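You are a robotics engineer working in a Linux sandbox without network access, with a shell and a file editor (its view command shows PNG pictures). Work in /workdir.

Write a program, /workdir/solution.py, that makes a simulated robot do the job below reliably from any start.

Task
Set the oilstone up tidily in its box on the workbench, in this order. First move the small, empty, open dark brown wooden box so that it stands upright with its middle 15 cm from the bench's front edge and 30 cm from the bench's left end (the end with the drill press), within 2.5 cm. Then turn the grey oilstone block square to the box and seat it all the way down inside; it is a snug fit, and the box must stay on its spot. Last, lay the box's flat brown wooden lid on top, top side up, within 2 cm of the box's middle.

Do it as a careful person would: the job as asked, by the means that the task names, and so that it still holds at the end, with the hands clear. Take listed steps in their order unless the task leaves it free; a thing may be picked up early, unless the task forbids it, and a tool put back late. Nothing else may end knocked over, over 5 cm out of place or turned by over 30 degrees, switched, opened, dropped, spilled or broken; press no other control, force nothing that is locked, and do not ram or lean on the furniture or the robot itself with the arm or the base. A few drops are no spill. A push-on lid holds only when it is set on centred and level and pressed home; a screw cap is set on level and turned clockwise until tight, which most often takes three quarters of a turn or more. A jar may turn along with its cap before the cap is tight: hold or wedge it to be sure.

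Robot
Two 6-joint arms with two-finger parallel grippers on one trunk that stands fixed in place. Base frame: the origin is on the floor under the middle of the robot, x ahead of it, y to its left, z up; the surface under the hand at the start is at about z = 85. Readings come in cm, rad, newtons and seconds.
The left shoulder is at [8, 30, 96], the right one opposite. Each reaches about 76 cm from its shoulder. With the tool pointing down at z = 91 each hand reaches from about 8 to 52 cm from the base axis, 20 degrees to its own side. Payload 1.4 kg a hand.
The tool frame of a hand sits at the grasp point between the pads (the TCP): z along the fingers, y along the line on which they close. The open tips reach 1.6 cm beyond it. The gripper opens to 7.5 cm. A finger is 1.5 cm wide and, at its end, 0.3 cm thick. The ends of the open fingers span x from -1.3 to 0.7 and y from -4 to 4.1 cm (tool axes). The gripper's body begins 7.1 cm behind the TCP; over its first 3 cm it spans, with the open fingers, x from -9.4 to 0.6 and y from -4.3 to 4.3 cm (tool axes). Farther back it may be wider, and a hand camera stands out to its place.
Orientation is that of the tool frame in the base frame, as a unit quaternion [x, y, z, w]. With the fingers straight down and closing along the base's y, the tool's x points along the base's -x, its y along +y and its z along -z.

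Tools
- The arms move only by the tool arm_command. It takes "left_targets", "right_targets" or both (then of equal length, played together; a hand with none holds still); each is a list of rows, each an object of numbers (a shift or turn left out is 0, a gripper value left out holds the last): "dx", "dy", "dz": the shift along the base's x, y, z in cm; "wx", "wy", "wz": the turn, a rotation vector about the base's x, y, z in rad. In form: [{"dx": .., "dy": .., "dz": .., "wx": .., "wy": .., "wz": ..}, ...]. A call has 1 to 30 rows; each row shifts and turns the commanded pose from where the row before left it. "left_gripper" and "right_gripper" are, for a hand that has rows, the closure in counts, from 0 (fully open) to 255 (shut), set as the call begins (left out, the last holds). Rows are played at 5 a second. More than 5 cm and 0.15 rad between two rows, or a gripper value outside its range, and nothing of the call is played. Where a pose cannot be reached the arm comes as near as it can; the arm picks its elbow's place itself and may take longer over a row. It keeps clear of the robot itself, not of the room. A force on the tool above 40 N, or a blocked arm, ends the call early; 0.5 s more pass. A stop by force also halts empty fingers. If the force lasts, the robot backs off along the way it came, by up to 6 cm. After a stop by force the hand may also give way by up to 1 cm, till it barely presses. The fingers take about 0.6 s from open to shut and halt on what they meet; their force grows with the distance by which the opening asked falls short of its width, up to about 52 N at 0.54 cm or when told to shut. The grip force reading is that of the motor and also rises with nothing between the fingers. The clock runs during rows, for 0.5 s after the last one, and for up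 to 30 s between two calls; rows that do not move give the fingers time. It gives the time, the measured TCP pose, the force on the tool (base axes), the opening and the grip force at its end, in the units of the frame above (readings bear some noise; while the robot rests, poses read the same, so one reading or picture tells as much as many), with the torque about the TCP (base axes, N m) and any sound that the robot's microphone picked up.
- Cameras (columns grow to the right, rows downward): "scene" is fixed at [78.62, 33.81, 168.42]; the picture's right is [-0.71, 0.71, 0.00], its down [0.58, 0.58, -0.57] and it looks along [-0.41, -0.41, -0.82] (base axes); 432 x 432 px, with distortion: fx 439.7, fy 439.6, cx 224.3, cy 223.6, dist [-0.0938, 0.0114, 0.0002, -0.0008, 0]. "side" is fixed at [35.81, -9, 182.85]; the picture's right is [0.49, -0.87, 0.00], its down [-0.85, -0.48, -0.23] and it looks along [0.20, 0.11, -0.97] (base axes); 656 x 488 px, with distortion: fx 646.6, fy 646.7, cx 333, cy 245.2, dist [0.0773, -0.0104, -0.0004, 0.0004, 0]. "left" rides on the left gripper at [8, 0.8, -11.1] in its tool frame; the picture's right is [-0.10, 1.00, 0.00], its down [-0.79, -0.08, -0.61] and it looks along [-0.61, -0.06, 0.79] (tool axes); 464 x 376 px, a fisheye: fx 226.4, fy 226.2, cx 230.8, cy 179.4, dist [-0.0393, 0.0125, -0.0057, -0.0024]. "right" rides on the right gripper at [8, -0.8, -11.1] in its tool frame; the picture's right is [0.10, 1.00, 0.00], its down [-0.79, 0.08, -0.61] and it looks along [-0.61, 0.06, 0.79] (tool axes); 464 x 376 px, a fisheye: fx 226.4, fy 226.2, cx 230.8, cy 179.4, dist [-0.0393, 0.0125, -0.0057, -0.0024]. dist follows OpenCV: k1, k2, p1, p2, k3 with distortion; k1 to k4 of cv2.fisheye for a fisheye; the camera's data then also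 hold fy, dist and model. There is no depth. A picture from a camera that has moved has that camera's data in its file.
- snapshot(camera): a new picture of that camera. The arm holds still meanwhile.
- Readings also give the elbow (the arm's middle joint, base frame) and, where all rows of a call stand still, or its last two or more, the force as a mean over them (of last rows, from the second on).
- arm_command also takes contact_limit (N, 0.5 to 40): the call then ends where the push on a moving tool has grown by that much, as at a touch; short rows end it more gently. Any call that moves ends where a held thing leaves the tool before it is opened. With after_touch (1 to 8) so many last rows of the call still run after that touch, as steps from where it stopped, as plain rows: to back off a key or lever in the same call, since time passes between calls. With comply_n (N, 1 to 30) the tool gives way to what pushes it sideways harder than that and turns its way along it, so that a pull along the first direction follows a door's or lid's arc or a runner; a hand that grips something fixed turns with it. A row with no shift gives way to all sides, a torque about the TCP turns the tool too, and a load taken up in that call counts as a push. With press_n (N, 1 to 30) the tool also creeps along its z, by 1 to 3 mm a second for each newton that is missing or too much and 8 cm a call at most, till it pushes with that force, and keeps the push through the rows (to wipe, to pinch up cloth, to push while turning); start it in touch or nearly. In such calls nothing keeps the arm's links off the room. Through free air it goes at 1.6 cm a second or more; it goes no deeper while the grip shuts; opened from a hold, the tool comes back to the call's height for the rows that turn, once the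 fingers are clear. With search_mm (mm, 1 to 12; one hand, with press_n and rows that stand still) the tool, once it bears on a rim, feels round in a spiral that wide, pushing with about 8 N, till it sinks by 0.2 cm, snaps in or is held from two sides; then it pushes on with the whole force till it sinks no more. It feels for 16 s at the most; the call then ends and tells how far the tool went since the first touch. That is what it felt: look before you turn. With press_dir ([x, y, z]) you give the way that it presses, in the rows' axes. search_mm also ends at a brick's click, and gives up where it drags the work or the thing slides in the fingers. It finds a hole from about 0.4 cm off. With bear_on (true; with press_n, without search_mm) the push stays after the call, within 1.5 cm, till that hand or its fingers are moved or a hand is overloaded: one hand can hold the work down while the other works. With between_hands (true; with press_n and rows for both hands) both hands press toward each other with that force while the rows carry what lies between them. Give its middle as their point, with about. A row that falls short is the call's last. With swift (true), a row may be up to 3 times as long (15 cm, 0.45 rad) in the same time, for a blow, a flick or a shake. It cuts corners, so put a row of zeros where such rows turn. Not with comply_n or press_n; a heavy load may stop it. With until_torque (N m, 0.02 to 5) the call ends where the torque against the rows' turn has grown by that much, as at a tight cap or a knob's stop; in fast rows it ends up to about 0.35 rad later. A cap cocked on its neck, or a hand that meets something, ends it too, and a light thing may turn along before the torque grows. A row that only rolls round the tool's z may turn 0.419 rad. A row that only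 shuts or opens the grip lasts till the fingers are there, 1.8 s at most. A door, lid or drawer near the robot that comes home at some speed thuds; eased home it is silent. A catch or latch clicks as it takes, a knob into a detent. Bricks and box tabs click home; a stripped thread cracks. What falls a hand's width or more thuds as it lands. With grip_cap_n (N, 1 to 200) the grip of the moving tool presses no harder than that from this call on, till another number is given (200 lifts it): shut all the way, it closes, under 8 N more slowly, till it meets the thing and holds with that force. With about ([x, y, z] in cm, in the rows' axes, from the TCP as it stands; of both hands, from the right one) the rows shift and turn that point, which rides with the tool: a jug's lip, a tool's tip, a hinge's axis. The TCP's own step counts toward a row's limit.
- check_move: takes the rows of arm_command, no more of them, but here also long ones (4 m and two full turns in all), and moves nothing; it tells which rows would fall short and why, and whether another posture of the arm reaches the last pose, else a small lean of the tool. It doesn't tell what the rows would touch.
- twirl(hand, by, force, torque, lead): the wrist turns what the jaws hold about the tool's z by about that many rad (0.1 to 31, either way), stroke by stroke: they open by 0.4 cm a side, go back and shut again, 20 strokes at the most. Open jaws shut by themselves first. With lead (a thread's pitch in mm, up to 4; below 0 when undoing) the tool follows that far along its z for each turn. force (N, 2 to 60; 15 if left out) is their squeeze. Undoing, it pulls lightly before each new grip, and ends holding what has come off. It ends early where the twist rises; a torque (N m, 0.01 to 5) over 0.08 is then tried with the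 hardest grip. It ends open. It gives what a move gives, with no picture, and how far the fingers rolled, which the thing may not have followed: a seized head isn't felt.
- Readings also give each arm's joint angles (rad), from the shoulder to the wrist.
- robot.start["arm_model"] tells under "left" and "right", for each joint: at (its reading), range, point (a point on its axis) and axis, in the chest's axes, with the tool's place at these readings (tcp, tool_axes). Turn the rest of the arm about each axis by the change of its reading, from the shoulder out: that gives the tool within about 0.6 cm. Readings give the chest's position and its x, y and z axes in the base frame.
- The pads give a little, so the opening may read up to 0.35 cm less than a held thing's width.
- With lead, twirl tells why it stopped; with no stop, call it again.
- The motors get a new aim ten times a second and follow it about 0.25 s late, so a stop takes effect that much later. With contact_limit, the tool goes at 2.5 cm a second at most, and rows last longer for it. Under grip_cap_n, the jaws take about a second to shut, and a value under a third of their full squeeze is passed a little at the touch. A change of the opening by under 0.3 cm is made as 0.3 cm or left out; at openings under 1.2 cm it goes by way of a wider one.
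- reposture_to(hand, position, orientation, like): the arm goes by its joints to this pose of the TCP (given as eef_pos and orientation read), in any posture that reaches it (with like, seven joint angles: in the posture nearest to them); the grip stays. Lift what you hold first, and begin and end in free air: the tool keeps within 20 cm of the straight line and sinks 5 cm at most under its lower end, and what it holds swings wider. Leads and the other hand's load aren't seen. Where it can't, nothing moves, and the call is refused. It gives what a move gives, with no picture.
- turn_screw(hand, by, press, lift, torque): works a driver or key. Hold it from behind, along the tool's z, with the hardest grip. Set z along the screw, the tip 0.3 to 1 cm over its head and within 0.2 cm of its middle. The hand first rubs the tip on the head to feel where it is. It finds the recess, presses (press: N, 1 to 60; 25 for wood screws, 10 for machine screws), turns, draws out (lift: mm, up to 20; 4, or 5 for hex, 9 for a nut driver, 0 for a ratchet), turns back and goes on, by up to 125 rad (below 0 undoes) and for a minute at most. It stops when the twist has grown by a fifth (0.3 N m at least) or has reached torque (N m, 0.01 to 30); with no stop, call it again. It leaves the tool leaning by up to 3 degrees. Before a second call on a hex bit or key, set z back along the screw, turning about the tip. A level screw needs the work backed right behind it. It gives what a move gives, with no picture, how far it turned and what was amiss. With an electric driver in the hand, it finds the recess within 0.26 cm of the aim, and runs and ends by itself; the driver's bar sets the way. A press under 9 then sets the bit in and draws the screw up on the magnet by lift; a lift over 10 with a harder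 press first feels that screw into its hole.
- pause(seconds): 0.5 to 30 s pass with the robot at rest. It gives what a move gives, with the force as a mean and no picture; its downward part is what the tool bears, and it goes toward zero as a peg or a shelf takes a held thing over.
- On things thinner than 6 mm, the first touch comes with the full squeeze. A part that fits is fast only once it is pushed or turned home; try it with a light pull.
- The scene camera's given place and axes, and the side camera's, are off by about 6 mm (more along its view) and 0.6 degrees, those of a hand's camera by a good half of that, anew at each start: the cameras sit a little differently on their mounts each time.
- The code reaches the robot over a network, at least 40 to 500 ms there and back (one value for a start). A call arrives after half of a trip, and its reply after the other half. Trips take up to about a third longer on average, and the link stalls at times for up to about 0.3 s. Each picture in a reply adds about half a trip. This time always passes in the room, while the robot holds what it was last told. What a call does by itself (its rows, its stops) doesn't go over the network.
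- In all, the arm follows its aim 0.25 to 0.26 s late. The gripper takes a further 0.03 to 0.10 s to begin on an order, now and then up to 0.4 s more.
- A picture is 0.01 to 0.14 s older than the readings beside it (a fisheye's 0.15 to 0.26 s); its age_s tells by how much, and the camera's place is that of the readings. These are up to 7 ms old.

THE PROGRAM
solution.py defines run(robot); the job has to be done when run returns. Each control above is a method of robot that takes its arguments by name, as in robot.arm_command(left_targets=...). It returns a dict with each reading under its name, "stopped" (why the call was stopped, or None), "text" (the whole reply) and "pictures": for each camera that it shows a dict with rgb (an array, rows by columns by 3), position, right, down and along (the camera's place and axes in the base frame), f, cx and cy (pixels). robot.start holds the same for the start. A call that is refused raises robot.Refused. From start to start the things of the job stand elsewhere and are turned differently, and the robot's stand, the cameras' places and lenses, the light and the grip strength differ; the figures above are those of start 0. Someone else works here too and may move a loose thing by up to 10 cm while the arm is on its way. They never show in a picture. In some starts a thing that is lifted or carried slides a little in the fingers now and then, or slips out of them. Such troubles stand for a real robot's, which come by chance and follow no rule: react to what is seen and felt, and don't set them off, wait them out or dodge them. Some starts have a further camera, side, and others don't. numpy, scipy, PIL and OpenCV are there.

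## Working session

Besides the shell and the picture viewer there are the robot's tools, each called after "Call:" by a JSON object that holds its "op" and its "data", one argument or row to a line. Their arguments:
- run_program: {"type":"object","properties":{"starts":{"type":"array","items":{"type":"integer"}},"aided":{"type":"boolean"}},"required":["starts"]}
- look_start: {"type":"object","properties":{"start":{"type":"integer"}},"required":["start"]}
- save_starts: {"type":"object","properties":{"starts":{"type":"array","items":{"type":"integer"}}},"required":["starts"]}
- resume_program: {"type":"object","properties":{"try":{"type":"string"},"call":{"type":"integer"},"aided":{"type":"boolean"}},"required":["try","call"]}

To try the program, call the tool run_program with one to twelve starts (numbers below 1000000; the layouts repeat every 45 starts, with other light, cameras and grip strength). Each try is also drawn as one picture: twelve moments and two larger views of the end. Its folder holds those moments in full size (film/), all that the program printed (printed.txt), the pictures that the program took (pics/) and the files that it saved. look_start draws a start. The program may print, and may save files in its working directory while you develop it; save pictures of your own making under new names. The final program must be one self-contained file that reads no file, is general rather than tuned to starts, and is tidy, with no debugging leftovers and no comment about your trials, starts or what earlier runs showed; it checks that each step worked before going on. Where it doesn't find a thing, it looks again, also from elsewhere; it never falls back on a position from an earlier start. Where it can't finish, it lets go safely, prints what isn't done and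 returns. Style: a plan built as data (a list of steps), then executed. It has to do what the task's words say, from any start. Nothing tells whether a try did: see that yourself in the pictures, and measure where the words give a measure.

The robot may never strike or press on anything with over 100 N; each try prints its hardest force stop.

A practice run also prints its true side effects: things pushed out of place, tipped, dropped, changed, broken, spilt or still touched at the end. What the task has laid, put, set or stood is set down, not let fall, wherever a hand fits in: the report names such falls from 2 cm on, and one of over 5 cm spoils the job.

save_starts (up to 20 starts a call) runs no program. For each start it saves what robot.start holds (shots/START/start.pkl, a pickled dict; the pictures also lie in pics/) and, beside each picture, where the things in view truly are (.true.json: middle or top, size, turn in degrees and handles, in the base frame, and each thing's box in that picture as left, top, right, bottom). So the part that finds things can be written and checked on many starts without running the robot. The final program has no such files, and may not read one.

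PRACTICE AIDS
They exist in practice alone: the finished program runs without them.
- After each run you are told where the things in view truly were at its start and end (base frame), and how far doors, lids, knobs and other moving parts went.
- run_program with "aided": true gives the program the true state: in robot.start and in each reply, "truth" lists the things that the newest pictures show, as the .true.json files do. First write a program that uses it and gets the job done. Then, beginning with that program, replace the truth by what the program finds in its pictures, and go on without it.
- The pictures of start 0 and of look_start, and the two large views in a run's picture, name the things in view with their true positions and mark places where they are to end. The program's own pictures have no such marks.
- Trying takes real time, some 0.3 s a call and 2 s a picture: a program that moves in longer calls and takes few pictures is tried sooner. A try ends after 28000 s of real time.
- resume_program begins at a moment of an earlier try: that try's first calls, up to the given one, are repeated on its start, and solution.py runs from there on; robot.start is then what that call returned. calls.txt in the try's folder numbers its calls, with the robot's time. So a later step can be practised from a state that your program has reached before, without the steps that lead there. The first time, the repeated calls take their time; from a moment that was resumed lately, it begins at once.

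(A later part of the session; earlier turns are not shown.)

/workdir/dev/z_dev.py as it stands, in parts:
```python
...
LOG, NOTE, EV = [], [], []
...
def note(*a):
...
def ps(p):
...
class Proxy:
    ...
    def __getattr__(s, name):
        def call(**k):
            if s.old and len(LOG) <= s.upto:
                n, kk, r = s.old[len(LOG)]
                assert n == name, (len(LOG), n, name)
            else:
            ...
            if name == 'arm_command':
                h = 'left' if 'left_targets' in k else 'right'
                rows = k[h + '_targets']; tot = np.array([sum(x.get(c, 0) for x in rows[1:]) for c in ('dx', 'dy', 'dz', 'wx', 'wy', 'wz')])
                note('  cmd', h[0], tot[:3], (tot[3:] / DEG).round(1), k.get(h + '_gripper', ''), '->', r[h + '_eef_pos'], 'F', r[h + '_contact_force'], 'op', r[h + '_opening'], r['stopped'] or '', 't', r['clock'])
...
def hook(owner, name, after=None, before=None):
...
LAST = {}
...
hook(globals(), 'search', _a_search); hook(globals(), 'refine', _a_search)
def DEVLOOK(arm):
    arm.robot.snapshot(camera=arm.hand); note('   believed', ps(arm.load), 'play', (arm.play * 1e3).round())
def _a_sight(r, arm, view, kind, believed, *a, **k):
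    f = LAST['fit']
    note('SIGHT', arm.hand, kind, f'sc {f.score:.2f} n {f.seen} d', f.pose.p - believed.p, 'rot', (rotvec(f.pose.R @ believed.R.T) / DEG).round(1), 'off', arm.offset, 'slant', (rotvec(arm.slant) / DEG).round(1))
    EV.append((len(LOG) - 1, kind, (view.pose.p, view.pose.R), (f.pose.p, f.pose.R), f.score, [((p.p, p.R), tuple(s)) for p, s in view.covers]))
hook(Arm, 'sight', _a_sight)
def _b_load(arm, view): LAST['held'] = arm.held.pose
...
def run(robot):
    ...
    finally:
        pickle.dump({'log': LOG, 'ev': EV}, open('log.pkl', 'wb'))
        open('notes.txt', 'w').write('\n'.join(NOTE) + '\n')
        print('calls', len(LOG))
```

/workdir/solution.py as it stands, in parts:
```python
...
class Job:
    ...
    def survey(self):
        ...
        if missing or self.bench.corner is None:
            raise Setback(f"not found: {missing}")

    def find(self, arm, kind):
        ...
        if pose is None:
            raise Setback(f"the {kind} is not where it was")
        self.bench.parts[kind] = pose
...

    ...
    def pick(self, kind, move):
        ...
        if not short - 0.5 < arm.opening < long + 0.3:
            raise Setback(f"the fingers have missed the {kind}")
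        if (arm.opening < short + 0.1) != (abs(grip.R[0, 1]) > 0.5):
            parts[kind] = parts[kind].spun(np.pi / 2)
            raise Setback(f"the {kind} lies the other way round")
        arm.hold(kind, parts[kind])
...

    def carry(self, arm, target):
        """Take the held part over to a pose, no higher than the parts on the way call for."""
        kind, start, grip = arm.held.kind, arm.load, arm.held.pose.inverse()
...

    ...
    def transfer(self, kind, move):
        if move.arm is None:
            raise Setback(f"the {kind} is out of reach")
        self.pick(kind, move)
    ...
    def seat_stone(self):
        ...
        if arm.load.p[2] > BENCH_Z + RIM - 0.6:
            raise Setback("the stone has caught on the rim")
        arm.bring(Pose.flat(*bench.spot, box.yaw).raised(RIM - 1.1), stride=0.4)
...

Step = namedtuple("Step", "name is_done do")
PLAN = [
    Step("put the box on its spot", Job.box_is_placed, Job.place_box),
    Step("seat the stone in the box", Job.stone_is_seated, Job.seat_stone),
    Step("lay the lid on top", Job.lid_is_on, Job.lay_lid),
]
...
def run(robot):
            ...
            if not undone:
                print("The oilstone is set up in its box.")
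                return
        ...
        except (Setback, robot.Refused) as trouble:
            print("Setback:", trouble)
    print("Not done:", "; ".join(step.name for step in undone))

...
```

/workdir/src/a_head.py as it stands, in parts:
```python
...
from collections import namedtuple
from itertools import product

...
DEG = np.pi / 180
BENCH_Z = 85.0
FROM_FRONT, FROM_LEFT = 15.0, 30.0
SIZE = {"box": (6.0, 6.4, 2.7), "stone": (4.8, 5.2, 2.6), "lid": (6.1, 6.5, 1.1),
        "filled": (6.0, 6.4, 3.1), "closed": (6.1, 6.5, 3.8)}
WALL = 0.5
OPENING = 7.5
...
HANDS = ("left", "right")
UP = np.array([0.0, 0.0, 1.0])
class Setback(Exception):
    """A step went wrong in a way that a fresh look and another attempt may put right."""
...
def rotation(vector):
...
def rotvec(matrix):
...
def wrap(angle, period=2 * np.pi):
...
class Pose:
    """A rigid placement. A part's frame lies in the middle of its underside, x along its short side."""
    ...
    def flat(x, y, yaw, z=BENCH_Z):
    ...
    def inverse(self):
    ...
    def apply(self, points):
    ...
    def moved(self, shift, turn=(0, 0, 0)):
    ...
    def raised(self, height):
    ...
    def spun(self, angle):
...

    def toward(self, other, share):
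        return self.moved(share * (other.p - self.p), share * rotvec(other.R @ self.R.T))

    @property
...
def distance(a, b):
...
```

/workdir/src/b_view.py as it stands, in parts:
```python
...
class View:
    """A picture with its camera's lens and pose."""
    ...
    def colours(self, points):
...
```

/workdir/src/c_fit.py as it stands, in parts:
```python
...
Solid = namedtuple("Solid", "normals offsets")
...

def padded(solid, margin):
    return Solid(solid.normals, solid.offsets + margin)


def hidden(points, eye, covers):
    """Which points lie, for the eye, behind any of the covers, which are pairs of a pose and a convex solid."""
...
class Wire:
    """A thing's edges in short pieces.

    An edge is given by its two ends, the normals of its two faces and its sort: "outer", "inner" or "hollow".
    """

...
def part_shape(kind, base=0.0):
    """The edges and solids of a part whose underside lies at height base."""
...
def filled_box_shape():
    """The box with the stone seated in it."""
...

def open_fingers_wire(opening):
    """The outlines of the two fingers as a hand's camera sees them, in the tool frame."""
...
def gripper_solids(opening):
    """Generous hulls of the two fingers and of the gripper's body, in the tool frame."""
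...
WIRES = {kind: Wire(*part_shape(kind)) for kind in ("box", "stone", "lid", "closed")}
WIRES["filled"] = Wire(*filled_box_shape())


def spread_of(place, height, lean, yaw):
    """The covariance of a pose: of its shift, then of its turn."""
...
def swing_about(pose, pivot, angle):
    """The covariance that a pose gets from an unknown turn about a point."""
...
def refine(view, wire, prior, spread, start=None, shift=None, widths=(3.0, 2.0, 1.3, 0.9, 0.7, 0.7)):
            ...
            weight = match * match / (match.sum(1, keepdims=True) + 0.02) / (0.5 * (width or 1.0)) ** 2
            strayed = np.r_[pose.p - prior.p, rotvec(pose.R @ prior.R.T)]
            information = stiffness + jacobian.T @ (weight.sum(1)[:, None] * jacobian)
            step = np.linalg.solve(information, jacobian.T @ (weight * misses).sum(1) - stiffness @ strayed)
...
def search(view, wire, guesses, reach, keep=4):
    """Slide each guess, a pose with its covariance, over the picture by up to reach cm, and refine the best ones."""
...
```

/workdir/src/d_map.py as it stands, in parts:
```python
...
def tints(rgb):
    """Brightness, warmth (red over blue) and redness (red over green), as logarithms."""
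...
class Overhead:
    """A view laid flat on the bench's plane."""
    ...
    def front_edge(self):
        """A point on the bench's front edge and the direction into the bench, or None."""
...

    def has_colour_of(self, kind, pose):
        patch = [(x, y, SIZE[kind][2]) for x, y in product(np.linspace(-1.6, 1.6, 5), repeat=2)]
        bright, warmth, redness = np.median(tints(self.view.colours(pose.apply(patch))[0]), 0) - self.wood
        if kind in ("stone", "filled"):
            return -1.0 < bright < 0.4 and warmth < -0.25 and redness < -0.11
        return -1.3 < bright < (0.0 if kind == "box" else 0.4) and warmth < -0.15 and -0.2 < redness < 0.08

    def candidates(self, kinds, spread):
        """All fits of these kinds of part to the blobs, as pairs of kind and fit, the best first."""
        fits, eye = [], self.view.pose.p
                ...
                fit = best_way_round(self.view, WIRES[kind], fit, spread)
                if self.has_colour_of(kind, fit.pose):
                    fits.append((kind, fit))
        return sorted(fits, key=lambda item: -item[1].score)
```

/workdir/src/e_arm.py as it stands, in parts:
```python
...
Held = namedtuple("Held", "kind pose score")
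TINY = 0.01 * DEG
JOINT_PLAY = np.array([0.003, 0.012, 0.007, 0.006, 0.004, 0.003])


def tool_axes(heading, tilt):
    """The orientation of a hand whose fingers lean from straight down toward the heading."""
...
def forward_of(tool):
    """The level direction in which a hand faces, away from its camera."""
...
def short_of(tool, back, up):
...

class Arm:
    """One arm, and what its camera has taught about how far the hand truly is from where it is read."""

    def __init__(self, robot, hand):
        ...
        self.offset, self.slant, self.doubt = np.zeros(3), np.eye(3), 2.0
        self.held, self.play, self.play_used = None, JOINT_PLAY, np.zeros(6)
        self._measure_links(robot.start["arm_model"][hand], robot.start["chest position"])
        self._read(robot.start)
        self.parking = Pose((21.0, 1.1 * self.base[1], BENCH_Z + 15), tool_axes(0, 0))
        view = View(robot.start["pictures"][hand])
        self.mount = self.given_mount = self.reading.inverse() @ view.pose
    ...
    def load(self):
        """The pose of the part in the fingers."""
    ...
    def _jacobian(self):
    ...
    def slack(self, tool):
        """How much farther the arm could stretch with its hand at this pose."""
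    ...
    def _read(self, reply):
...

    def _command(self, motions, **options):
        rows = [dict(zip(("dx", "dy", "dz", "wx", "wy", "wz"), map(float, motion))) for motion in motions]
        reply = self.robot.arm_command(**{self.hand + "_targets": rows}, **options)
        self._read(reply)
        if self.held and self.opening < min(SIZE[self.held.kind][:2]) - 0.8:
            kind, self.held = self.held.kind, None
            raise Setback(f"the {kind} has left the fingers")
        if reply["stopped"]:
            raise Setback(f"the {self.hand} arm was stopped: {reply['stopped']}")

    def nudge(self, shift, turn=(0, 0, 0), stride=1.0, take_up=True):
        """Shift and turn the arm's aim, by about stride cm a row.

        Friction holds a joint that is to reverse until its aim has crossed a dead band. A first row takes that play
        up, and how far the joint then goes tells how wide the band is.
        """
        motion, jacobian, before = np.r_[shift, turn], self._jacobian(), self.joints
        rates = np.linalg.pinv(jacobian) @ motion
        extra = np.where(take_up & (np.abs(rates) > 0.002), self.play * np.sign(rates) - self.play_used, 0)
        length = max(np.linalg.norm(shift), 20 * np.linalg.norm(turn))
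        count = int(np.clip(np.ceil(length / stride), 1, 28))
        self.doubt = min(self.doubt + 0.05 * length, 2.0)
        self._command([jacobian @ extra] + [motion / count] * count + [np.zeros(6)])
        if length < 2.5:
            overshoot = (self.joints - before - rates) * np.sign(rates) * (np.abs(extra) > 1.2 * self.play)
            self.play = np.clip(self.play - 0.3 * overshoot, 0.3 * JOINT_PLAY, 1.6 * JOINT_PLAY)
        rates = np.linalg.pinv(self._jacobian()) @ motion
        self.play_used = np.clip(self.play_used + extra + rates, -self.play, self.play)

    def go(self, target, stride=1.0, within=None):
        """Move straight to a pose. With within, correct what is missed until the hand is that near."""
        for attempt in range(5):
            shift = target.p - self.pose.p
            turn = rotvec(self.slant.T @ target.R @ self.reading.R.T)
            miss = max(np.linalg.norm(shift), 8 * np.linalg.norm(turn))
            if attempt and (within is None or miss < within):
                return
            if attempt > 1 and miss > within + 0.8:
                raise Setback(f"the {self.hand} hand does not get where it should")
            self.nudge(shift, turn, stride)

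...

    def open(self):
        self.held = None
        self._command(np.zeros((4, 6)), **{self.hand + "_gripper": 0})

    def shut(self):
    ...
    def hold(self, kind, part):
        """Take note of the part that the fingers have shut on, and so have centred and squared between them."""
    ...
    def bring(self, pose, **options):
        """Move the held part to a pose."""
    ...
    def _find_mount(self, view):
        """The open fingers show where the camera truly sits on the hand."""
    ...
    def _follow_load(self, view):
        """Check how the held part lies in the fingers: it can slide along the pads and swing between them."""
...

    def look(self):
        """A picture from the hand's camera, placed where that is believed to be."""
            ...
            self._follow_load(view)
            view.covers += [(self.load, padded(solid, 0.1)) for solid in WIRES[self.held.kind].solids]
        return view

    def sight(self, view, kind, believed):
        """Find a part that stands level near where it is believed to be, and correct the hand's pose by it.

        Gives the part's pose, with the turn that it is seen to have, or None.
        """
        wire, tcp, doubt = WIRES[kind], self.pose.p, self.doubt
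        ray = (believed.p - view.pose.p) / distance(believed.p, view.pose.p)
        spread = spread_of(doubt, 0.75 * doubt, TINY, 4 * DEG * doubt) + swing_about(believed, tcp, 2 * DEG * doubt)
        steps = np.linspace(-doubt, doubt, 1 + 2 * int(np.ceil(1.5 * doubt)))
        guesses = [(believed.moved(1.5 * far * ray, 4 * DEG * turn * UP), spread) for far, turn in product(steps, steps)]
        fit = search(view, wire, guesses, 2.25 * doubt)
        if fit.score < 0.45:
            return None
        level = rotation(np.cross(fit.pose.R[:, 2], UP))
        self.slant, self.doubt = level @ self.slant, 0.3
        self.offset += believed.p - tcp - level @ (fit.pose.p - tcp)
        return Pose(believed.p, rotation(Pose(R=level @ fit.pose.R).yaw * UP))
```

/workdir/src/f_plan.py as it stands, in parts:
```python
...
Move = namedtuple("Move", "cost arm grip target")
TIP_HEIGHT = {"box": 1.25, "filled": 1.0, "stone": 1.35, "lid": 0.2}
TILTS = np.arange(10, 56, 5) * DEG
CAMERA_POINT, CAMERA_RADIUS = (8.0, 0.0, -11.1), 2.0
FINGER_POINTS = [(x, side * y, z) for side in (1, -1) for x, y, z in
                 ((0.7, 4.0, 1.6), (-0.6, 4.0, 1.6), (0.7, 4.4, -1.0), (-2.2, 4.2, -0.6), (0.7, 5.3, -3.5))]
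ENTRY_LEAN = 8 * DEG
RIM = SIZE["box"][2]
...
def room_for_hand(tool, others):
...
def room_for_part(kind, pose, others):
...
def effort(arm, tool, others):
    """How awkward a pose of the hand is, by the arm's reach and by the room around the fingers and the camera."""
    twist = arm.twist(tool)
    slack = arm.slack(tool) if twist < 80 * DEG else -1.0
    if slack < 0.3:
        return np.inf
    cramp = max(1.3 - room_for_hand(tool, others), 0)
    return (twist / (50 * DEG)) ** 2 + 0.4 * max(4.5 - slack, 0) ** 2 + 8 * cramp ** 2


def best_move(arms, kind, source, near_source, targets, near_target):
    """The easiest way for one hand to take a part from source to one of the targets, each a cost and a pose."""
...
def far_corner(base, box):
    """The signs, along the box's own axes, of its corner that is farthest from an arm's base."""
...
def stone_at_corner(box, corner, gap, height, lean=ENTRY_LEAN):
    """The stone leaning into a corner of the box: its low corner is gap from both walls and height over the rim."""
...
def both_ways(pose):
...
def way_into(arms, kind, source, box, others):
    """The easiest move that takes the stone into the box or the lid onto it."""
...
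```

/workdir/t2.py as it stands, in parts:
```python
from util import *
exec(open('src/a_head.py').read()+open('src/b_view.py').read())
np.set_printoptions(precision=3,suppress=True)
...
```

View /workdir/v/a.png

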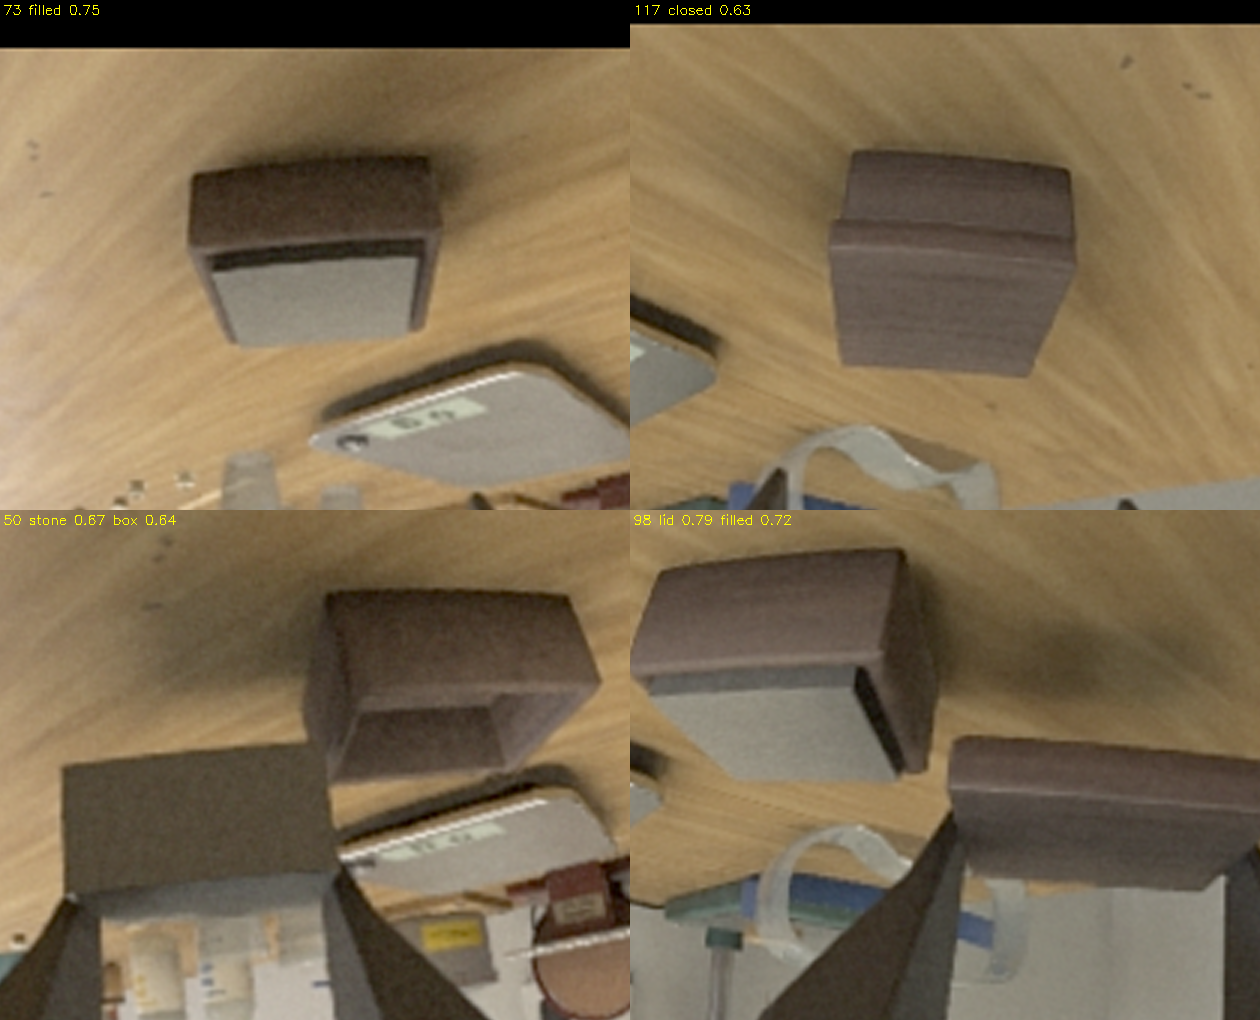

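```bash
cd /workdir && cp -r src v/src_007 && python3 - <<'EOF'
import re
def sub(path, old, new):
    s=open(path).read(); assert s.count(old)==1,(path,old[:50],s.count(old)); open(path,'w').write(s.replace(old,new))

# ---- wires
sub('src/c_fit.py','''def open_fingers_wire''','''def box_walls_shape():
    """The outside of the box's walls, which looks the same whatever lies in or on the box."""
    edges, solids = part_shape("box")
    rim = [(start, end, wall, wall, "rim") for start, end, _, wall, _ in edges[:4]]
    return rim + edges[4:12], solids


def open_fingers_wire''')
sub('src/c_fit.py','''WIRES["filled"] = Wire(*filled_box_shape())
''','''WIRES.update(filled=Wire(*filled_box_shape()), walls=Wire(*box_walls_shape()))


def covers_of(kind, pose, margin=0.0):
    return [(pose, Solid(solid.normals, solid.offsets + margin)) for solid in WIRES[kind].solids]
''')
sub('src/c_fit.py','''def padded(solid, margin):
    return Solid(solid.normals, solid.offsets + margin)


''','')
sub('src/c_fit.py','''    An edge is given by its two ends, the normals of its two faces and its sort: "outer", "inner" or "hollow".
''','''    An edge is given by its two ends, the normals of its two faces and its sort: an "outer" one can stand out
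    against the bench, a "hollow" one is where two faces meet in a groove.
''')

# ---- colours
sub('src/d_map.py','''    def has_colour_of(self, kind, pose):
        patch = [(x, y, SIZE[kind][2]) for x, y in product(np.linspace(-1.6, 1.6, 5), repeat=2)]
        bright, warmth, redness = np.median(tints(self.view.colours(pose.apply(patch))[0]), 0) - self.wood
        if kind in ("stone", "filled"):
            return -1.0 < bright < 0.4 and warmth < -0.25 and redness < -0.11
        return -1.3 < bright < (0.0 if kind == "box" else 0.4) and warmth < -0.15 and -0.2 < redness < 0.08
''','''    def top_tints(self, kind, pose):
        """The tints in the middle of a part's top, compared with the bench's."""
        patch = [(x, y, SIZE[kind][2]) for x, y in product(np.linspace(-1.6, 1.6, 5), repeat=2)]
        return np.median(tints(self.view.colours(pose.apply(patch))[0]), 0) - self.wood

    def has_colour_of(self, kind, pose):
        bright, warmth, redness = self.top_tints(kind, pose)
        if kind in ("stone", "filled"):
            return -1.0 < bright < 0.4 and warmth < -0.25 and redness < -0.11
        return -1.6 < bright < (0.0 if kind == "box" else 0.4) and warmth < -0.15 and -0.2 < redness < 0.08
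''')
sub('src/d_map.py','''as pairs of kind and fit, the best first."""''','''as pairs of kind and fit."""''')
sub('src/d_map.py','''                if self.has_colour_of(kind, fit.pose):
                    fits.append((kind, fit))
        return sorted(fits, key=lambda item: -item[1].score)
''','''                if fit.score > 0.45 and self.has_colour_of(kind, fit.pose):
                    fits.append((kind, fit))
        return fits
''')

# ---- arm
s=open('src/e_arm.py').read()
s=s.replace('JOINT_PLAY = np.array([0.003, 0.012, 0.007, 0.006, 0.004, 0.003])','JOINT_PLAY = np.array([0.003, 0.013, 0.005, 0.005, 0.005, 0.004])')
s=s.replace('''        self.held, self.play, self.play_used = None, JOINT_PLAY, np.zeros(6)
''','''        self.held, self.sag, self.mishaps = None, np.zeros(6), []
''')
s=s.replace('''        self._read(robot.start)
''','''        self._read(robot.start)
        self.aim = self.reading
''')
a=s.index('    def _command(self'); b=s.index('    def open(self)')
s=s[:a]+'''    def _command(self, motions, **options):
        rows = [dict(zip(("dx", "dy", "dz", "wx", "wy", "wz"), map(float, motion))) for motion in motions]
        reply = self.robot.arm_command(**{self.hand + "_targets": rows}, **options)
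        self._read(reply)
        for motion in motions:
            self.aim = self.reading if reply["stopped"] else self.aim.moved(motion[:3], motion[3:])
        if self.held and self.opening < min(SIZE[self.held.kind][:2]) - 0.8:
            kind, self.held = self.held.kind, None
            raise Setback(f"the {kind} has left the fingers")
        if reply["stopped"]:
            raise Setback(f"the {self.hand} arm was stopped: {reply['stopped']}")

    def _lag(self):
        """How far each joint is behind its aim, beyond its steady sag."""
        return np.linalg.pinv(self._jacobian()) @ self.reading.way_to(self.aim) - self.sag

    def _strain(self):
        """How far the aim lies beyond something that holds the hand back."""
        lag = self._lag()
        return np.linalg.norm(self._jacobian()[:3] @ (lag - np.clip(lag, -JOINT_PLAY, JOINT_PLAY)))

    def nudge(self, motion, stride=1.0):
        """Shift and turn the arm's aim, by about stride cm a row.

        Friction holds a joint until its aim leads by the joint's play. The first two rows take that play up.
        """
        jacobian, before = self._jacobian(), self.joints
        rates = np.linalg.pinv(jacobian) @ motion
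        way = np.sign(rates) * (np.abs(rates) > 0.002)
        take_up = jacobian @ (way * np.clip(JOINT_PLAY - way * self._lag(), 0, 0.04))
        self.doubt = min(self.doubt + 0.05 * size_of(motion, 20), 2.0)
        self._command(in_steps(take_up, 2) + in_steps(motion, size_of(motion, 20) / stride) + [STILL])
        went = self.joints - before
        self.sag += 0.5 * np.clip(self._lag() - np.sign(went) * JOINT_PLAY, -0.01, 0.01) * (np.abs(went) > 0.003)

    def relax(self):
        """Bring the aim back to where the hand is, so that it presses on nothing."""
        motion = self.aim.way_to(self.reading) + self._jacobian() @ self.sag
        self._command(in_steps(motion, size_of(motion, 20) / 0.5) + [STILL])

    def go(self, target, stride=1.0, within=None):
        """Move straight to a pose. With within, correct what is missed until the hand is about that near."""
        goal = Pose(target.p - self.offset, self.slant.T @ target.R)
        self.nudge(self.reading.way_to(goal), stride)
        if within is None:
            return
        for patience in (1.0, 1.4, 1.8):
            if size_of(self.reading.way_to(goal), 8) < patience * within or self._strain() > 3:
                break
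            self.nudge(self.reading.way_to(goal), stride)
        if size_of(self.reading.way_to(goal), 8) > 1.8 * within + 1:
            self.mishaps.append(target)
            self.relax()
            raise Setback(f"the {self.hand} hand does not get where it should")

    def rise(self, height):
        """Go up, and a little toward the shoulder, until the hand is at least that high over the bench."""
        missing = BENCH_Z + height - self.pose.p[2]
        if missing > 0:
            homeward = (self.base - self.pose.p) * (1, 1, 0)
            self.go(self.pose.moved((missing + 1) * (UP + 0.4 * homeward / np.linalg.norm(homeward))), 2.0, within=1.5)

    def park(self):
        if distance(self.reading.p, self.parking.p) > 5:
            self.rise(10)
            self.offset, self.slant = np.zeros(3), np.eye(3)
            self.go(self.parking, stride=2.8, within=3.0)

    def lower(self, gap):
        """Go down in short steps onto what is about gap below, until the hand no longer follows."""
        start, sag, push = self.pose, self.sag.copy(), 0.0
        while start.p[2] - self.pose.p[2] < gap + 2.2:
            before = self.pose.p
            self.nudge(np.r_[0.5 * (start.xy - before[:2]), -0.4, 0, 0, 0], stride=0.3)
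            sunk, self.sag = before[2] - self.pose.p[2], sag.copy()
            push = push + 0.4 - sunk if sunk < 0.2 else 0.0
            if push > np.clip(gap - (start.p[2] - self.pose.p[2]), 0.3, 1.5):
                return
        raise Setback("nothing is felt under the hand")

'''+s[b:]
s=s.replace('np.zeros((4, 6))','[STILL] * 4')
s=s.replace('''TINY = 0.01 * DEG
''','''TINY = 0.01 * DEG
STILL = np.zeros(6)
''')
s=s.replace('''class Arm:
''','''def size_of(motion, lever):
    """The length of a motion's shift, or of its turn at that lever if this is more."""
    return max(np.linalg.norm(motion[:3]), lever * np.linalg.norm(motion[3:]))


def in_steps(motion, count):
    count = int(np.clip(np.ceil(count), 1, 27))
    return [motion / count] * count


class Arm:
''')
s=s.replace('''[(self.load, padded(solid, 0.1)) for solid in WIRES[self.held.kind].solids]''','''covers_of(self.held.kind, self.load, 0.1)''')
a=s.index('    def sight(self')
s=s[:a]+'''    def sight(self, view, kind, believed):
        """Find a part near where it is believed to be, and correct the hand's pose by it.

        Gives the part's pose, with the turn that it is seen to have, or None.
        """
        tcp, doubt = self.pose.p, self.doubt
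        ray = (believed.p - view.pose.p) / distance(believed.p, view.pose.p)
        spread = spread_of(doubt, 0.75 * doubt, TINY, 4 * DEG * doubt) + swing_about(believed, tcp, 2 * DEG * doubt)
        steps = np.linspace(-doubt, doubt, 1 + 2 * int(np.ceil(1.5 * doubt)))
        guesses = [(believed.moved(1.5 * far * ray, 4 * DEG * turn * UP), spread) for far, turn in product(steps, steps)]
        fit = search(view, WIRES[kind], guesses, 2.25 * doubt)
        if fit.score < 0.45:
            return None
        upright = rotation(np.cross(fit.pose.R[:, 2], believed.R[:, 2]))
        self.slant, self.doubt = upright @ self.slant, 0.3
        self.offset += believed.p - tcp - upright @ (fit.pose.p - tcp)
        self._place(view)
        return believed.spun(Pose(R=believed.R.T @ upright @ fit.pose.R).yaw)


'''
a=s.index('    def look(self'); b=s.index('    def sight(self')
s=s[:a]+'''    def _place(self, view):
        view.pose = self.pose @ self.mount
        view.covers = [(self.pose, solid) for solid in gripper_solids(self.opening)]

    def look(self):
        """A picture from the hand's camera, placed where that is believed to be."""
        view = View(self.robot.snapshot(camera=self.hand)["pictures"][self.hand])
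        self.reading = view.pose @ self.given_mount.inverse()
        if self.opening > OPENING - 0.2 and self.mount_score < 0.75:
            self._find_mount(view)
        self._place(view)
        if self.held:
            self._follow_load(view)
            view.covers += covers_of(self.held.kind, self.load, 0.1)
        return view

'''+s[b:]
open('src/e_arm.py','w').write(s)

sub('src/a_head.py','''    def toward(self, other, share):
        return self.moved(share * (other.p - self.p), share * rotvec(other.R @ self.R.T))
''','''    def way_to(self, other):
        """The motion that leads to another pose: a shift, then a turn."""
        return np.r_[other.p - self.p, rotvec(other.R @ self.R.T)]

    def toward(self, other, share):
        return self.moved(*np.split(share * self.way_to(other), 2))
''')
sub('src/c_fit.py','''            strayed = np.r_[pose.p - prior.p, rotvec(pose.R @ prior.R.T)]
''','''            strayed = prior.way_to(pose)
''')

# ---- planner
sub('src/f_plan.py','''    slack = arm.slack(tool) if twist < 80 * DEG else -1.0
    if slack < 0.3:
        return np.inf
    cramp = max(1.3 - room_for_hand(tool, others), 0)
    return (twist / (50 * DEG)) ** 2 + 0.4 * max(4.5 - slack, 0) ** 2 + 8 * cramp ** 2
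''','''    slack = min(arm.slack(tool), arm.slack(short_of(tool, *HOVER)) + 0.5) if twist < 80 * DEG else -1.0
    if slack < 0.8:
        return np.inf
    cramp = max(1.3 - room_for_hand(tool, others), 0)
    failures = sum(size_of(tool.way_to(pose), 30) < 10 for pose in arm.mishaps)
    return (twist / (50 * DEG)) ** 2 + 0.4 * max(4.5 - slack, 0) ** 2 + 8 * cramp ** 2 + 2 * failures ** 2
''')
sub('src/f_plan.py','''TIP_HEIGHT = {"box": 1.25, "filled": 1.0, "stone": 1.35, "lid": 0.2}
''','''TIP_HEIGHT = {"box": 1.25, "filled": 1.0, "closed": 0.4, "stone": 1.35, "lid": 0.2}
HOVER = (4, 8)
''')
sub('src/f_plan.py','''((0.7, 4.0, 1.6), (-0.6, 4.0, 1.6), (0.7, 4.4, -1.0), (-2.2, 4.2, -0.6), (0.7, 5.3, -3.5))]''',
'''((0.7, 2.8, 1.6), (0.7, 4.0, 1.6), (-0.6, 4.0, 1.6), (0.7, 4.4, -1.0), (-2.2, 4.2, -0.6),
                  (0.7, 5.3, -3.5))]''')
EOF
cat > src/g_bench.py <<'EOF'
# ---------------------------------------------------------------- what is where

Report = namedtuple("Report", "camera weight parts front corner")
Sighting = namedtuple("Sighting", "report score xy yaw")
LOOSE = {"box": ("stone", "lid"), "filled": ("lid",), "closed": ()}
WITH = {"stone": "filled", "lid": "closed"}
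SEAT = {"stone": WALL, "lid": RIM}


class Bench:
    """The bench's front left corner, and the parts as last seen: the box (empty, filled or closed) and loose ones."""

    def __init__(self):
        self.box_kind, self.parts = "box", {}
        self.corner = self.inward = None
        self.biases = {}

    @property
    def box(self):
        return self.parts[self.box_kind]

    @property
    def kinds(self):
        return (self.box_kind, *LOOSE[self.box_kind])

    @property
    def spot(self):
        return self.point(FROM_FRONT, FROM_LEFT)

    def point(self, from_front, from_left):
        return self.corner + from_front * self.inward + from_left * self.inward[::-1] * (1, -1)

    def others(self, *kinds):
        return [(kind, pose) for kind, pose in self.parts.items() if kind not in kinds]

    def becomes(self, box_kind):
        box, self.box_kind = self.box, box_kind
        self.parts = {kind: pose for kind, pose in self.parts.items() if kind in LOOSE[box_kind]} | {box_kind: box}

    def report(self, camera, view):
        """What one picture shows. A hand's camera counts for little, as its pose is known less well."""
        overhead = Overhead(view)
        weight, spread = (0.1, spread_of(2, 1.5, 3 * DEG, 10 * DEG)) if camera in HANDS else (
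            1.0, spread_of(2, 0.15, 0.5 * DEG, 10 * DEG))
        front = overhead.front_edge() if self.corner is None else None
        corner = None if front is None else overhead.corner(*front)
        return Report(camera, weight, overhead.candidates(self.kinds, spread), front, corner)

    def update(self, reports, witnesses):
        """Merge the reports. The corner counts as found once so many witnesses agree on it. Tells what is missing."""
        found = {}
        for kind in self.kinds:
            sightings = best_supported(reports, kind, [pose.xy for pose in found.values()])
            if sightings:
                found[kind] = self._merge(kind, sightings)
        self.parts.update(found)
        if self.corner is None:
            self._settle_corner(reports, witnesses)
        return [kind for kind in self.kinds if kind not in found] + ["bench's corner"] * (self.corner is None)

    def _mean(self, places):
        """The mean of places, each paired with its report, less what each camera is known to be off by."""
        return np.average([xy - self.biases.get(report.camera, 0) for report, xy in places], 0,
                          [report.weight for report, _ in places])

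    def _merge(self, kind, sightings):
        fixed = {seen.report.camera: seen.xy for seen in sightings if seen.report.camera not in HANDS}
        if kind == self.box_kind and len(fixed) > 1:
            self.biases = {camera: xy - np.mean(list(fixed.values()), 0) for camera, xy in fixed.items()}
        xy, known = self._mean([(seen.report, seen.xy) for seen in sightings]), self.parts.get(kind)
        yaw = max(sightings, key=lambda seen: seen.report.weight * seen.score).yaw
        if known and distance(known.xy, xy) < 3.5 and abs(wrap(yaw - known.yaw, np.pi / 2)) < 10 * DEG:
            yaw = known.yaw + wrap(yaw - known.yaw, np.pi / 2)
        return Pose.flat(*xy, yaw)

    def _settle_corner(self, reports, witnesses):
        corners = [(report, report.corner) for report in reports if report.corner is not None]
        groups = [[(report, xy) for report, xy in corners if distance(xy, centre) < 4] for _, centre in corners]
        agreed = max(groups, key=len, default=[])
        if len(agreed) >= witnesses:
            fronts = [report for report in reports if report.front is not None]
            fronts = [report for report in fronts if abs((report.front[0] - agreed[0][1]) @ report.front[1]) < 4]
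            inward = sum(report.weight * report.front[1] for report in fronts)
            self.inward, corner = inward / np.linalg.norm(inward), self._mean(agreed)
            front = self._mean([(report, report.front[0]) for report in fronts])
            self.corner = corner + self.inward * ((front - corner) @ self.inward)


def best_supported(reports, kind, taken):
    """The sightings, one a report, of the place not yet taken where the reports most agree on that kind of part."""
    sightings = [Sighting(report, fit.score, fit.pose.xy, fit.pose.yaw) for report in reports
                 for seen, fit in report.parts if seen == kind and all(distance(fit.pose.xy, xy) > 4 for xy in taken)]
    sightings.sort(key=lambda seen: seen.score)
    groups = [{id(seen.report): seen for seen in sightings if distance(seen.xy, centre.xy) < 3.5}.values()
              for centre in sightings]
    return list(max(groups, key=lambda group: sum(seen.report.weight * seen.score for seen in group), default=[]))


def part_near(view, kind, box):
    """The stone or the lid as a hand's camera sees it in, on or next to the box, or None. Its seat is tried first."""
    overhead, wire, seat = Overhead(view), WIRES[kind], box.raised(SEAT[kind])
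    view.covers += covers_of("box", box)

    def is_it(fit):
        return fit.score > 0.55 and (overhead.top_tints(kind, fit.pose)[2] < -0.125) == (kind == "stone")

    fit = search(view, wire, [(seat, spread_of(0.1 if kind == "stone" else 0.5, 0.3, 3 * DEG, 3 * DEG))], 0.8)
    if is_it(fit) and sits_right(kind, fit.pose, box):
        return fit.pose
    middle = Pose((0, 0, -SIZE[kind][2] / 2))
    ray = (box.p + RIM * UP - view.pose.p) / distance(box.p + RIM * UP, view.pose.p)
    leans = [np.zeros(3)] + [lean * DEG * rotation(way * np.pi / 4 * UP)[0] for lean in (14, 28) for way in range(8)]
    turns = [box.spun(yaw * DEG).R @ rotation(lean) for yaw in range(0, 180, 15) for lean in leans]
    spread = spread_of(1, 1, 8 * DEG, 8 * DEG)
    fits = [search(view, wire, [(Pose(box.p + RIM * UP + far * ray, turn) @ middle, spread) for turn in turns], 5.5, 6)
            for far in np.arange(-4.5, 4.6, 1.5)]
    best = max(filter(is_it, fits), key=lambda fit: fit.score, default=None)
    return best and best.pose


def sits_right(kind, pose, box):
    aside, height = distance(pose.xy, box.xy), pose.p[2] - box.p[2] - SEAT[kind]
    if kind == "stone":
        return aside < 0.5 and abs(height) < 0.35 and pose.lean < 7 * DEG
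    return aside < 1.2 and abs(height - 0.2) < 0.7 and pose.lean < 10 * DEG


EOF
cat > src/h_job.py <<'EOF'
# ---------------------------------------------------------------- the job

Check = namedtuple("Check", "kind arm tool")
EASY = 9.0
LOOKOUTS = [(0, Pose((42, 36, BENCH_Z + 14), tool_axes(0, 0))),
            (0, Pose((40, 20, BENCH_Z + 18), tool_axes(0, 25 * DEG))),
            (1, Pose((40, -22, BENCH_Z + 18), tool_axes(0, 25 * DEG))),
            (1, Pose((40, -8, BENCH_Z + 16), tool_axes(30 * DEG, 25 * DEG)))]


class Job:
    def __init__(self, robot):
        self.robot, self.bench = robot, Bench()
        self.arms = [Arm(robot, hand) for hand in HANDS]
        self.cameras = [name for name in ("scene", "side") if name in robot.start["pictures"]]
        self.check = self.refuge = None
        self.leeway, self.placings = 2.5, 0

    # looking

    def survey(self):
        """Find everything with the fixed cameras, and look from the hands for what they miss."""
        for arm in self.arms:
            arm.park()
        reports = [self.bench.report(name, View(self.robot.snapshot(camera=name)["pictures"][name]))
                   for name in self.cameras]
        for index, lookout in LOOKOUTS:
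            if not self.bench.update(reports, witnesses=2):
                return
            arm = self.arms[index]
            self.approach(arm, lookout)
            reports.append(self.bench.report(arm.hand, arm.look()))
        missing = self.bench.update(reports, witnesses=1)
        if missing:
            raise Setback("not found: " + ", ".join(missing))

    def find(self, arm, kind):
        """Sight a part from the hand. If that puts the hand too far from its reading, the part has been moved."""
        bench, view = self.bench, arm.look()
        if kind != bench.box_kind:
            view.covers += covers_of(bench.box_kind, bench.box)
        pose = arm.sight(view, kind, bench.parts[kind])
        off = np.linalg.norm(arm.offset[:2])
        if pose is None or off > self.leeway:
            self.leeway = max(self.leeway, off + 0.7)
            raise Setback(f"the {kind} is not where it was")
        bench.parts[kind] = pose

    def check_box(self):
        """See where the stone or the lid has ended up after it was near the box. If it lies askew, take it away."""
        (kind, arm, tool), bench = self.check, self.bench
        for back, up in ((3, 6), (5, 10), (4, 3)):
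            self.approach(arm, short_of(tool, back, up))
            view = arm.look()
            box = arm.sight(view, "walls", bench.box)
            pose = part_near(view, kind, box or bench.box)
            if box and pose:
                break
            arm.doubt = 1.5
        if pose and sits_right(kind, pose, box or bench.box):
            bench.becomes(WITH[kind])
        elif pose and (pose.p[2] > BENCH_Z + 0.7 or pose.lean > 12 * DEG):
            bench.parts[kind] = pose
            self.transfer(kind, self.put_aside(kind, lambda place: 0))
        self.check = None

    # handling

    def approach(self, arm, tool):
        for other in self.arms:
            if other is not arm:
                other.park()
        if distance(arm.pose.xy, tool.xy) > 4:
            arm.rise(10)
        arm.go(tool, stride=2.8, within=1.0)

    def pick(self, kind, move):
        arm, grip, parts = move.arm, move.grip, self.bench.parts
        self.approach(arm, short_of(parts[kind] @ grip, *HOVER))
        self.find(arm, kind)
        for back, up, within in ((2, 4, 0.6), (1, 2.2, 0.4)):
            arm.go(short_of(parts[kind] @ grip, back, up), within=within)
            self.find(arm, kind)
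        arm.go(parts[kind] @ grip, stride=0.6, within=0.22)
        arm.shut()
        short, long, _ = SIZE[kind]
        if not short - 0.5 < arm.opening < long + 0.3:
            raise Setback(f"the fingers have missed the {kind}")
        askew = parts[kind].p[2] > BENCH_Z
        if (arm.opening < short + 0.1) != (abs(grip.R[0, 1]) > 0.5):
            parts[kind] = parts[kind].spun(np.pi / 2)
            if not askew:
                raise Setback(f"the {kind} lies the other way round")
        arm.hold(kind, parts[kind])
        self.refuge = move.target if askew else parts[kind]
        arm.go(short_of(arm.pose, 0.5, 2.5), within=0.7)
        arm.look()

    def carry(self, arm, target):
        """Take the held part over to a pose, no higher than the parts on the way call for."""
        kind, start, grip = arm.held.kind, arm.load, arm.held.pose.inverse()
        others, legs = self.bench.others(kind), int(np.ceil(distance(start.p, target.p) / 8))
        line = [start.toward(target, share) for share in np.linspace(0, 1, 4 * legs + 1)]
        for height in np.arange(2.4, 4.5, 0.4):
            path = [at.raised(BENCH_Z + height - at.p[2]) for at in line]
            if all(min(room_for_part(kind, at, others), room_for_hand(at @ grip, others)) > 1.0 for at in path):
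                break
        if path[0].p[2] > start.p[2] + 0.5:
            arm.bring(path[0], within=0.5)
        for pose in path[4:-1:4] + [target]:
            arm.bring(pose, stride=1.6)

    def set_down(self, arm, place):
        kind = arm.held.kind
        self.carry(arm, short_of_by(arm, place, 1.0, 2.4))
        arm.look()
        arm.bring(short_of_by(arm, place, 0.3, 1.0), within=0.3)
        arm.lower(arm.load.p[2] - BENCH_Z)
        self.bench.parts[kind] = Pose.flat(*arm.load.xy, arm.load.yaw)
        self.withdraw(arm)

    def withdraw(self, arm):
        arm.relax()
        arm.open()
        arm.go(short_of(arm.pose, 0.5, 3), within=1.0)
        arm.go(short_of(arm.pose, 2.5, 3.5), stride=2.0)

    def transfer(self, kind, move):
        if move.arm is None:
            raise Setback(f"the {kind} is out of reach")
        self.pick(kind, move)
        self.set_down(move.arm, move.target)

    def put_aside(self, kind, onward):
        """The best move of a part to a free place. The function onward tells how awkward it is to go on from there."""
        bench, others = self.bench, self.bench.others(kind)
        keep_free = others + [("box", Pose.flat(*bench.spot, 0))] * (kind != bench.box_kind)
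        places = [Pose.flat(*bench.point(depth, along), 0) for depth in (6.5, 13) for along in np.arange(12, 62, 6)]
        places = [place for place in places if room_for_part(kind, place, keep_free) > 3]
        places.sort(key=lambda place: distance(place.xy, bench.spot) + distance(place.xy, bench.parts[kind].xy)
                    + 1.5 * (place.xy @ bench.inward) + 0.5 * abs(place.p[1]))
        poses = [place.spun(yaw) for place in places[:5] for yaw in np.arange(0, 180, 22.5) * DEG]
        costs = [onward(pose) for pose in poses]
        targets = [(cost, way) for cost, pose in zip(costs, poses) for way in both_ways(pose)]
        return best_move(self.arms, kind, bench.parts[kind], others, targets, others)

    def fetch(self, kind):
        """Bring the stone or the lid next to the box, where it does not hide it, and find the box. Gives the arm.

        If one hand cannot both take the part and fit it, the part is only moved to a handier place.
        """
        bench, others = self.bench, self.bench.others(kind, self.bench.box_kind)
        move = way_into(self.arms, kind, bench.parts[kind], bench.box, others)
        if move.cost > EASY:
            relay = self.put_aside(kind, lambda pose: way_into(self.arms, kind, pose, bench.box, others).cost)
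            if relay.cost + 3 < move.cost or move.arm is None:
                return self.transfer(kind, relay)
        self.pick(kind, move)
        arm, grip = move.arm, move.arm.held.pose.inverse()
        box = min(both_ways(bench.box), key=lambda way: abs(wrap(way.yaw - move.target.yaw)))
        bench.parts[bench.box_kind] = box
        self.check = Check(kind, arm, box.raised(RIM - SIZE[kind][2] / 2) @ move.grip)
        sides = [box.moved(3.4 * UP + side * 7.5 * np.cross(UP, forward_of(box @ grip))) for side in (1, -1)]
        self.carry(arm, min(sides, key=lambda side: effort(arm, side @ grip, others)
                            + 0.5 * distance(side.p, arm.load.p)))
        self.find(arm, bench.box_kind)
        if arm.load.p[2] < BENCH_Z + 3.8:
            arm.go(arm.pose.raised(BENCH_Z + 4.1 - arm.load.p[2]), within=0.4)
        return arm

    def let_go(self):
        """Put back what a hand still holds after a setback, and take the hands off the parts."""
        for arm in self.arms:
            if arm.held:
                arm.relax()
                if arm.load.p[2] < BENCH_Z + 3.5 and distance(arm.load.xy, self.refuge.xy) > 2:
                    arm.go(arm.pose.raised(BENCH_Z + 3.7 - arm.load.p[2]), within=0.5)
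                self.set_down(arm, self.refuge)
            elif arm.opening < OPENING - 0.3:
                self.withdraw(arm)

    def give_up(self):
        """Whatever fails on the way, lower what is held, open the fingers and clear the hands."""
        for arm in self.arms:
            for action in ([lambda: arm.lower(arm.load.p[2] - BENCH_Z)] * bool(arm.held) + [arm.open, arm.park]):
                with suppress(Setback, self.robot.Refused):
                    action()

    # the steps

    def box_is_placed(self):
        tolerance = {"box": 1.0 + 0.2 * min(self.placings, 4), "filled": 1.8, "closed": 2.1}[self.bench.box_kind]
        return distance(self.bench.box.xy, self.bench.spot) < tolerance

    def place_box(self):
        """Put the box on its spot, turned so that the stone and the lid will be easy to fit."""
        bench, kind = self.bench, self.bench.box_kind
        others, targets = bench.others(kind), []
        for yaw in np.arange(0, 180, 10) * DEG:
            box = Pose.flat(*bench.spot, yaw)
            if room_for_part(kind, box, others) > 1.0:
                later = [way_into(self.arms, part, pose, box, []).cost for part, pose in others]
                targets += [(np.minimum(later, EASY + 3).sum(), way) for way in both_ways(box)]
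        if not targets:
            nearest = min(others, key=lambda other: distance(other[1].xy, bench.spot))[0]
            return self.transfer(nearest, self.put_aside(nearest, lambda pose: 0))
        least = min(cost for cost, _ in targets)
        targets = [(cost - least, way) for cost, way in targets]
        move = best_move(self.arms, kind, bench.box, others, targets, others)
        if move.cost > EASY:
            relay = self.put_aside(kind, lambda pose: best_move(self.arms, kind, pose, others, targets, others).cost)
            if relay.cost + 3 < move.cost:
                return self.transfer(kind, relay)
        self.transfer(kind, move)
        self.placings += 1

    def stone_is_seated(self):
        return self.bench.box_kind != "box"

    def seat_stone(self):
        """Dip one corner of the stone into the box and push it into the box's corner, which squares the two."""
        arm, bench = self.fetch("stone"), self.bench
        if not arm:
            return
        corner = far_corner(arm.base, bench.box)
        for gap, height, within in ((1.6, 1.2, 0.5), (0.8, 0.5, 0.25)):
            arm.bring(stone_at_corner(bench.box, corner, gap, height), within=within)
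            self.find(arm, "box")
        arm.bring(stone_at_corner(bench.box, corner, 0.6, -0.4), stride=0.4, within=0.2)
        for gap, height, lean in ((-0.3, -0.5, ENTRY_LEAN), (-0.35, -1.2, 7 * DEG), (-0.3, -1.1, 0)):
            arm.bring(stone_at_corner(bench.box, corner, gap, height, lean), stride=0.35)
        if arm.load.p[2] > BENCH_Z + RIM - 0.6:
            raise Setback("the stone has caught on the rim")
        arm.bring(short_of_by(arm, Pose.flat(*bench.spot, bench.box.yaw), 0.3, RIM - 1.1), stride=0.4)
        arm.lower(arm.load.p[2] - (BENCH_Z + RIM - TIP_HEIGHT["stone"]))
        bench.parts["box"] = Pose.flat(*arm.load.xy, arm.load.yaw)
        self.withdraw(arm)

    def lid_is_on(self):
        return self.bench.box_kind == "closed"

    def lay_lid(self):
        arm, bench = self.fetch("lid"), self.bench
        if not arm:
            return
        arm.bring(short_of_by(arm, bench.box, 0.6, 4.2), within=0.4)
        self.find(arm, "filled")
        arm.bring(short_of_by(arm, bench.box, 0.1, 3.4), stride=0.4, within=0.25)
        arm.lower(arm.load.p[2] - (BENCH_Z + RIM))
        self.withdraw(arm)


def short_of_by(arm, place, back, up):
    """A pose for the held part that is so far above a place and short of it, as the hand faces."""
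    return place.moved(up * UP - back * forward_of(place @ arm.held.pose.inverse()))


Step = namedtuple("Step", "name is_done do")
PLAN = [
    Step("put the box on its spot", Job.box_is_placed, Job.place_box),
    Step("seat the stone in the box", Job.stone_is_seated, Job.seat_stone),
    Step("lay the lid on top", Job.lid_is_on, Job.lay_lid),
]
ROUNDS = 16


def run(robot):
    """Each round looks at the bench afresh and carries out the first step of the plan that is not seen to be done."""
    job, undone = Job(robot), PLAN
    for rounds_left in reversed(range(ROUNDS)):
        try:
            job.let_go()
            if job.check:
                job.check_box()
            job.survey()
            undone = [step for step in PLAN if not step.is_done(job)]
            if not undone:
                print("The oilstone is set up in its box.")
                return
            if rounds_left:
                undone[0].do(job)
        except (Setback, robot.Refused) as trouble:
            print("Setback:", trouble)
    job.give_up()
    print("Not done:", "; ".join(step.name for step in undone))
EOF
sed -i 's/^from itertools import product/from contextlib import suppress\nfrom itertools import product/' src/a_head.py
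python3 - <<'EOF'
s=open('/workdir/dev/z_dev.py').read()
a=s.index('def DEVLOOK'); b=s.index('def _a_sight')
s=s[:a]+s[b:]
s=s.replace('''def _a_sight(r, arm, view, kind, believed, *a, **k):''','''def _b_sight(arm, view, *a, **k): LAST['vp'] = view.pose; LAST['cov'] = list(view.covers)
def _a_sight(r, arm, view, kind, believed, *a, **k):''')
s=s.replace('''    EV.append((len(LOG) - 1, kind, (view.pose.p, view.pose.R), (f.pose.p, f.pose.R), f.score, [((p.p, p.R), tuple(s)) for p, s in view.covers]))
hook(Arm, 'sight', _a_sight)''','''    EV.append((len(LOG) - 1, kind, (LAST['vp'].p, LAST['vp'].R), (f.pose.p, f.pose.R), f.score, [((p.p, p.R), tuple(s)) for p, s in LAST['cov']]))
hook(Arm, 'sight', _a_sight, _b_sight)
NEAR = []
def _b_near(view, kind, box): NEAR.append((len(LOG) - 1, kind, (view.pose.p, view.pose.R), (box.p, box.R), [((p.p, p.R), tuple(s)) for p, s in view.covers])); LAST['t'] = time.process_time()
def _a_near(r, view, kind, box):
    note('NEAR', kind, 'None' if r is None else f'{ps(box.inverse() @ r)} ok {sits_right(kind, r, box)}', f"lastsc {LAST['fit'].score:.2f} cpu {time.process_time() - LAST['t']:.1f}")
hook(globals(), 'part_near', _a_near, _b_near)
def _a_report(r, bench, camera, view):
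    note('REPORT', camera, 'front', None if r.front is None else np.ravel(r.front), 'corner', r.corner, *[f'{k} {f.pose.xy.round(1)} {f.pose.yaw / DEG:.0f} {f.score:.2f};' for k, f in r.parts])
hook(Bench, 'report', _a_report)
def _b_lower(arm, gap): note('LOWER gap', round(gap, 2)); LAST['z'] = arm.pose.p.copy()
def _a_lower(r, arm, gap): note('LOWERED', arm.pose.p - LAST['z'], 'load', ps(arm.load))
hook(Arm, 'lower', _a_lower, _b_lower)''')
s=s.replace("for x in rows[1:])","for x in rows[2 if len(rows) > 3 else 0:])")
s=s.replace("{'log': LOG, 'ev': EV}","{'log': LOG, 'ev': EV, 'near': NEAR}")
s=s.replace("        print('calls', len(LOG))\n","        print('calls', len(LOG))\nexec(open('/workdir/dev/fault.py').read())\n")
open('/workdir/dev/z_dev.py','w').write(s)
EOF
echo "" > dev/fault.py; ./build.sh dev
```

```text
1372 solution.py
```

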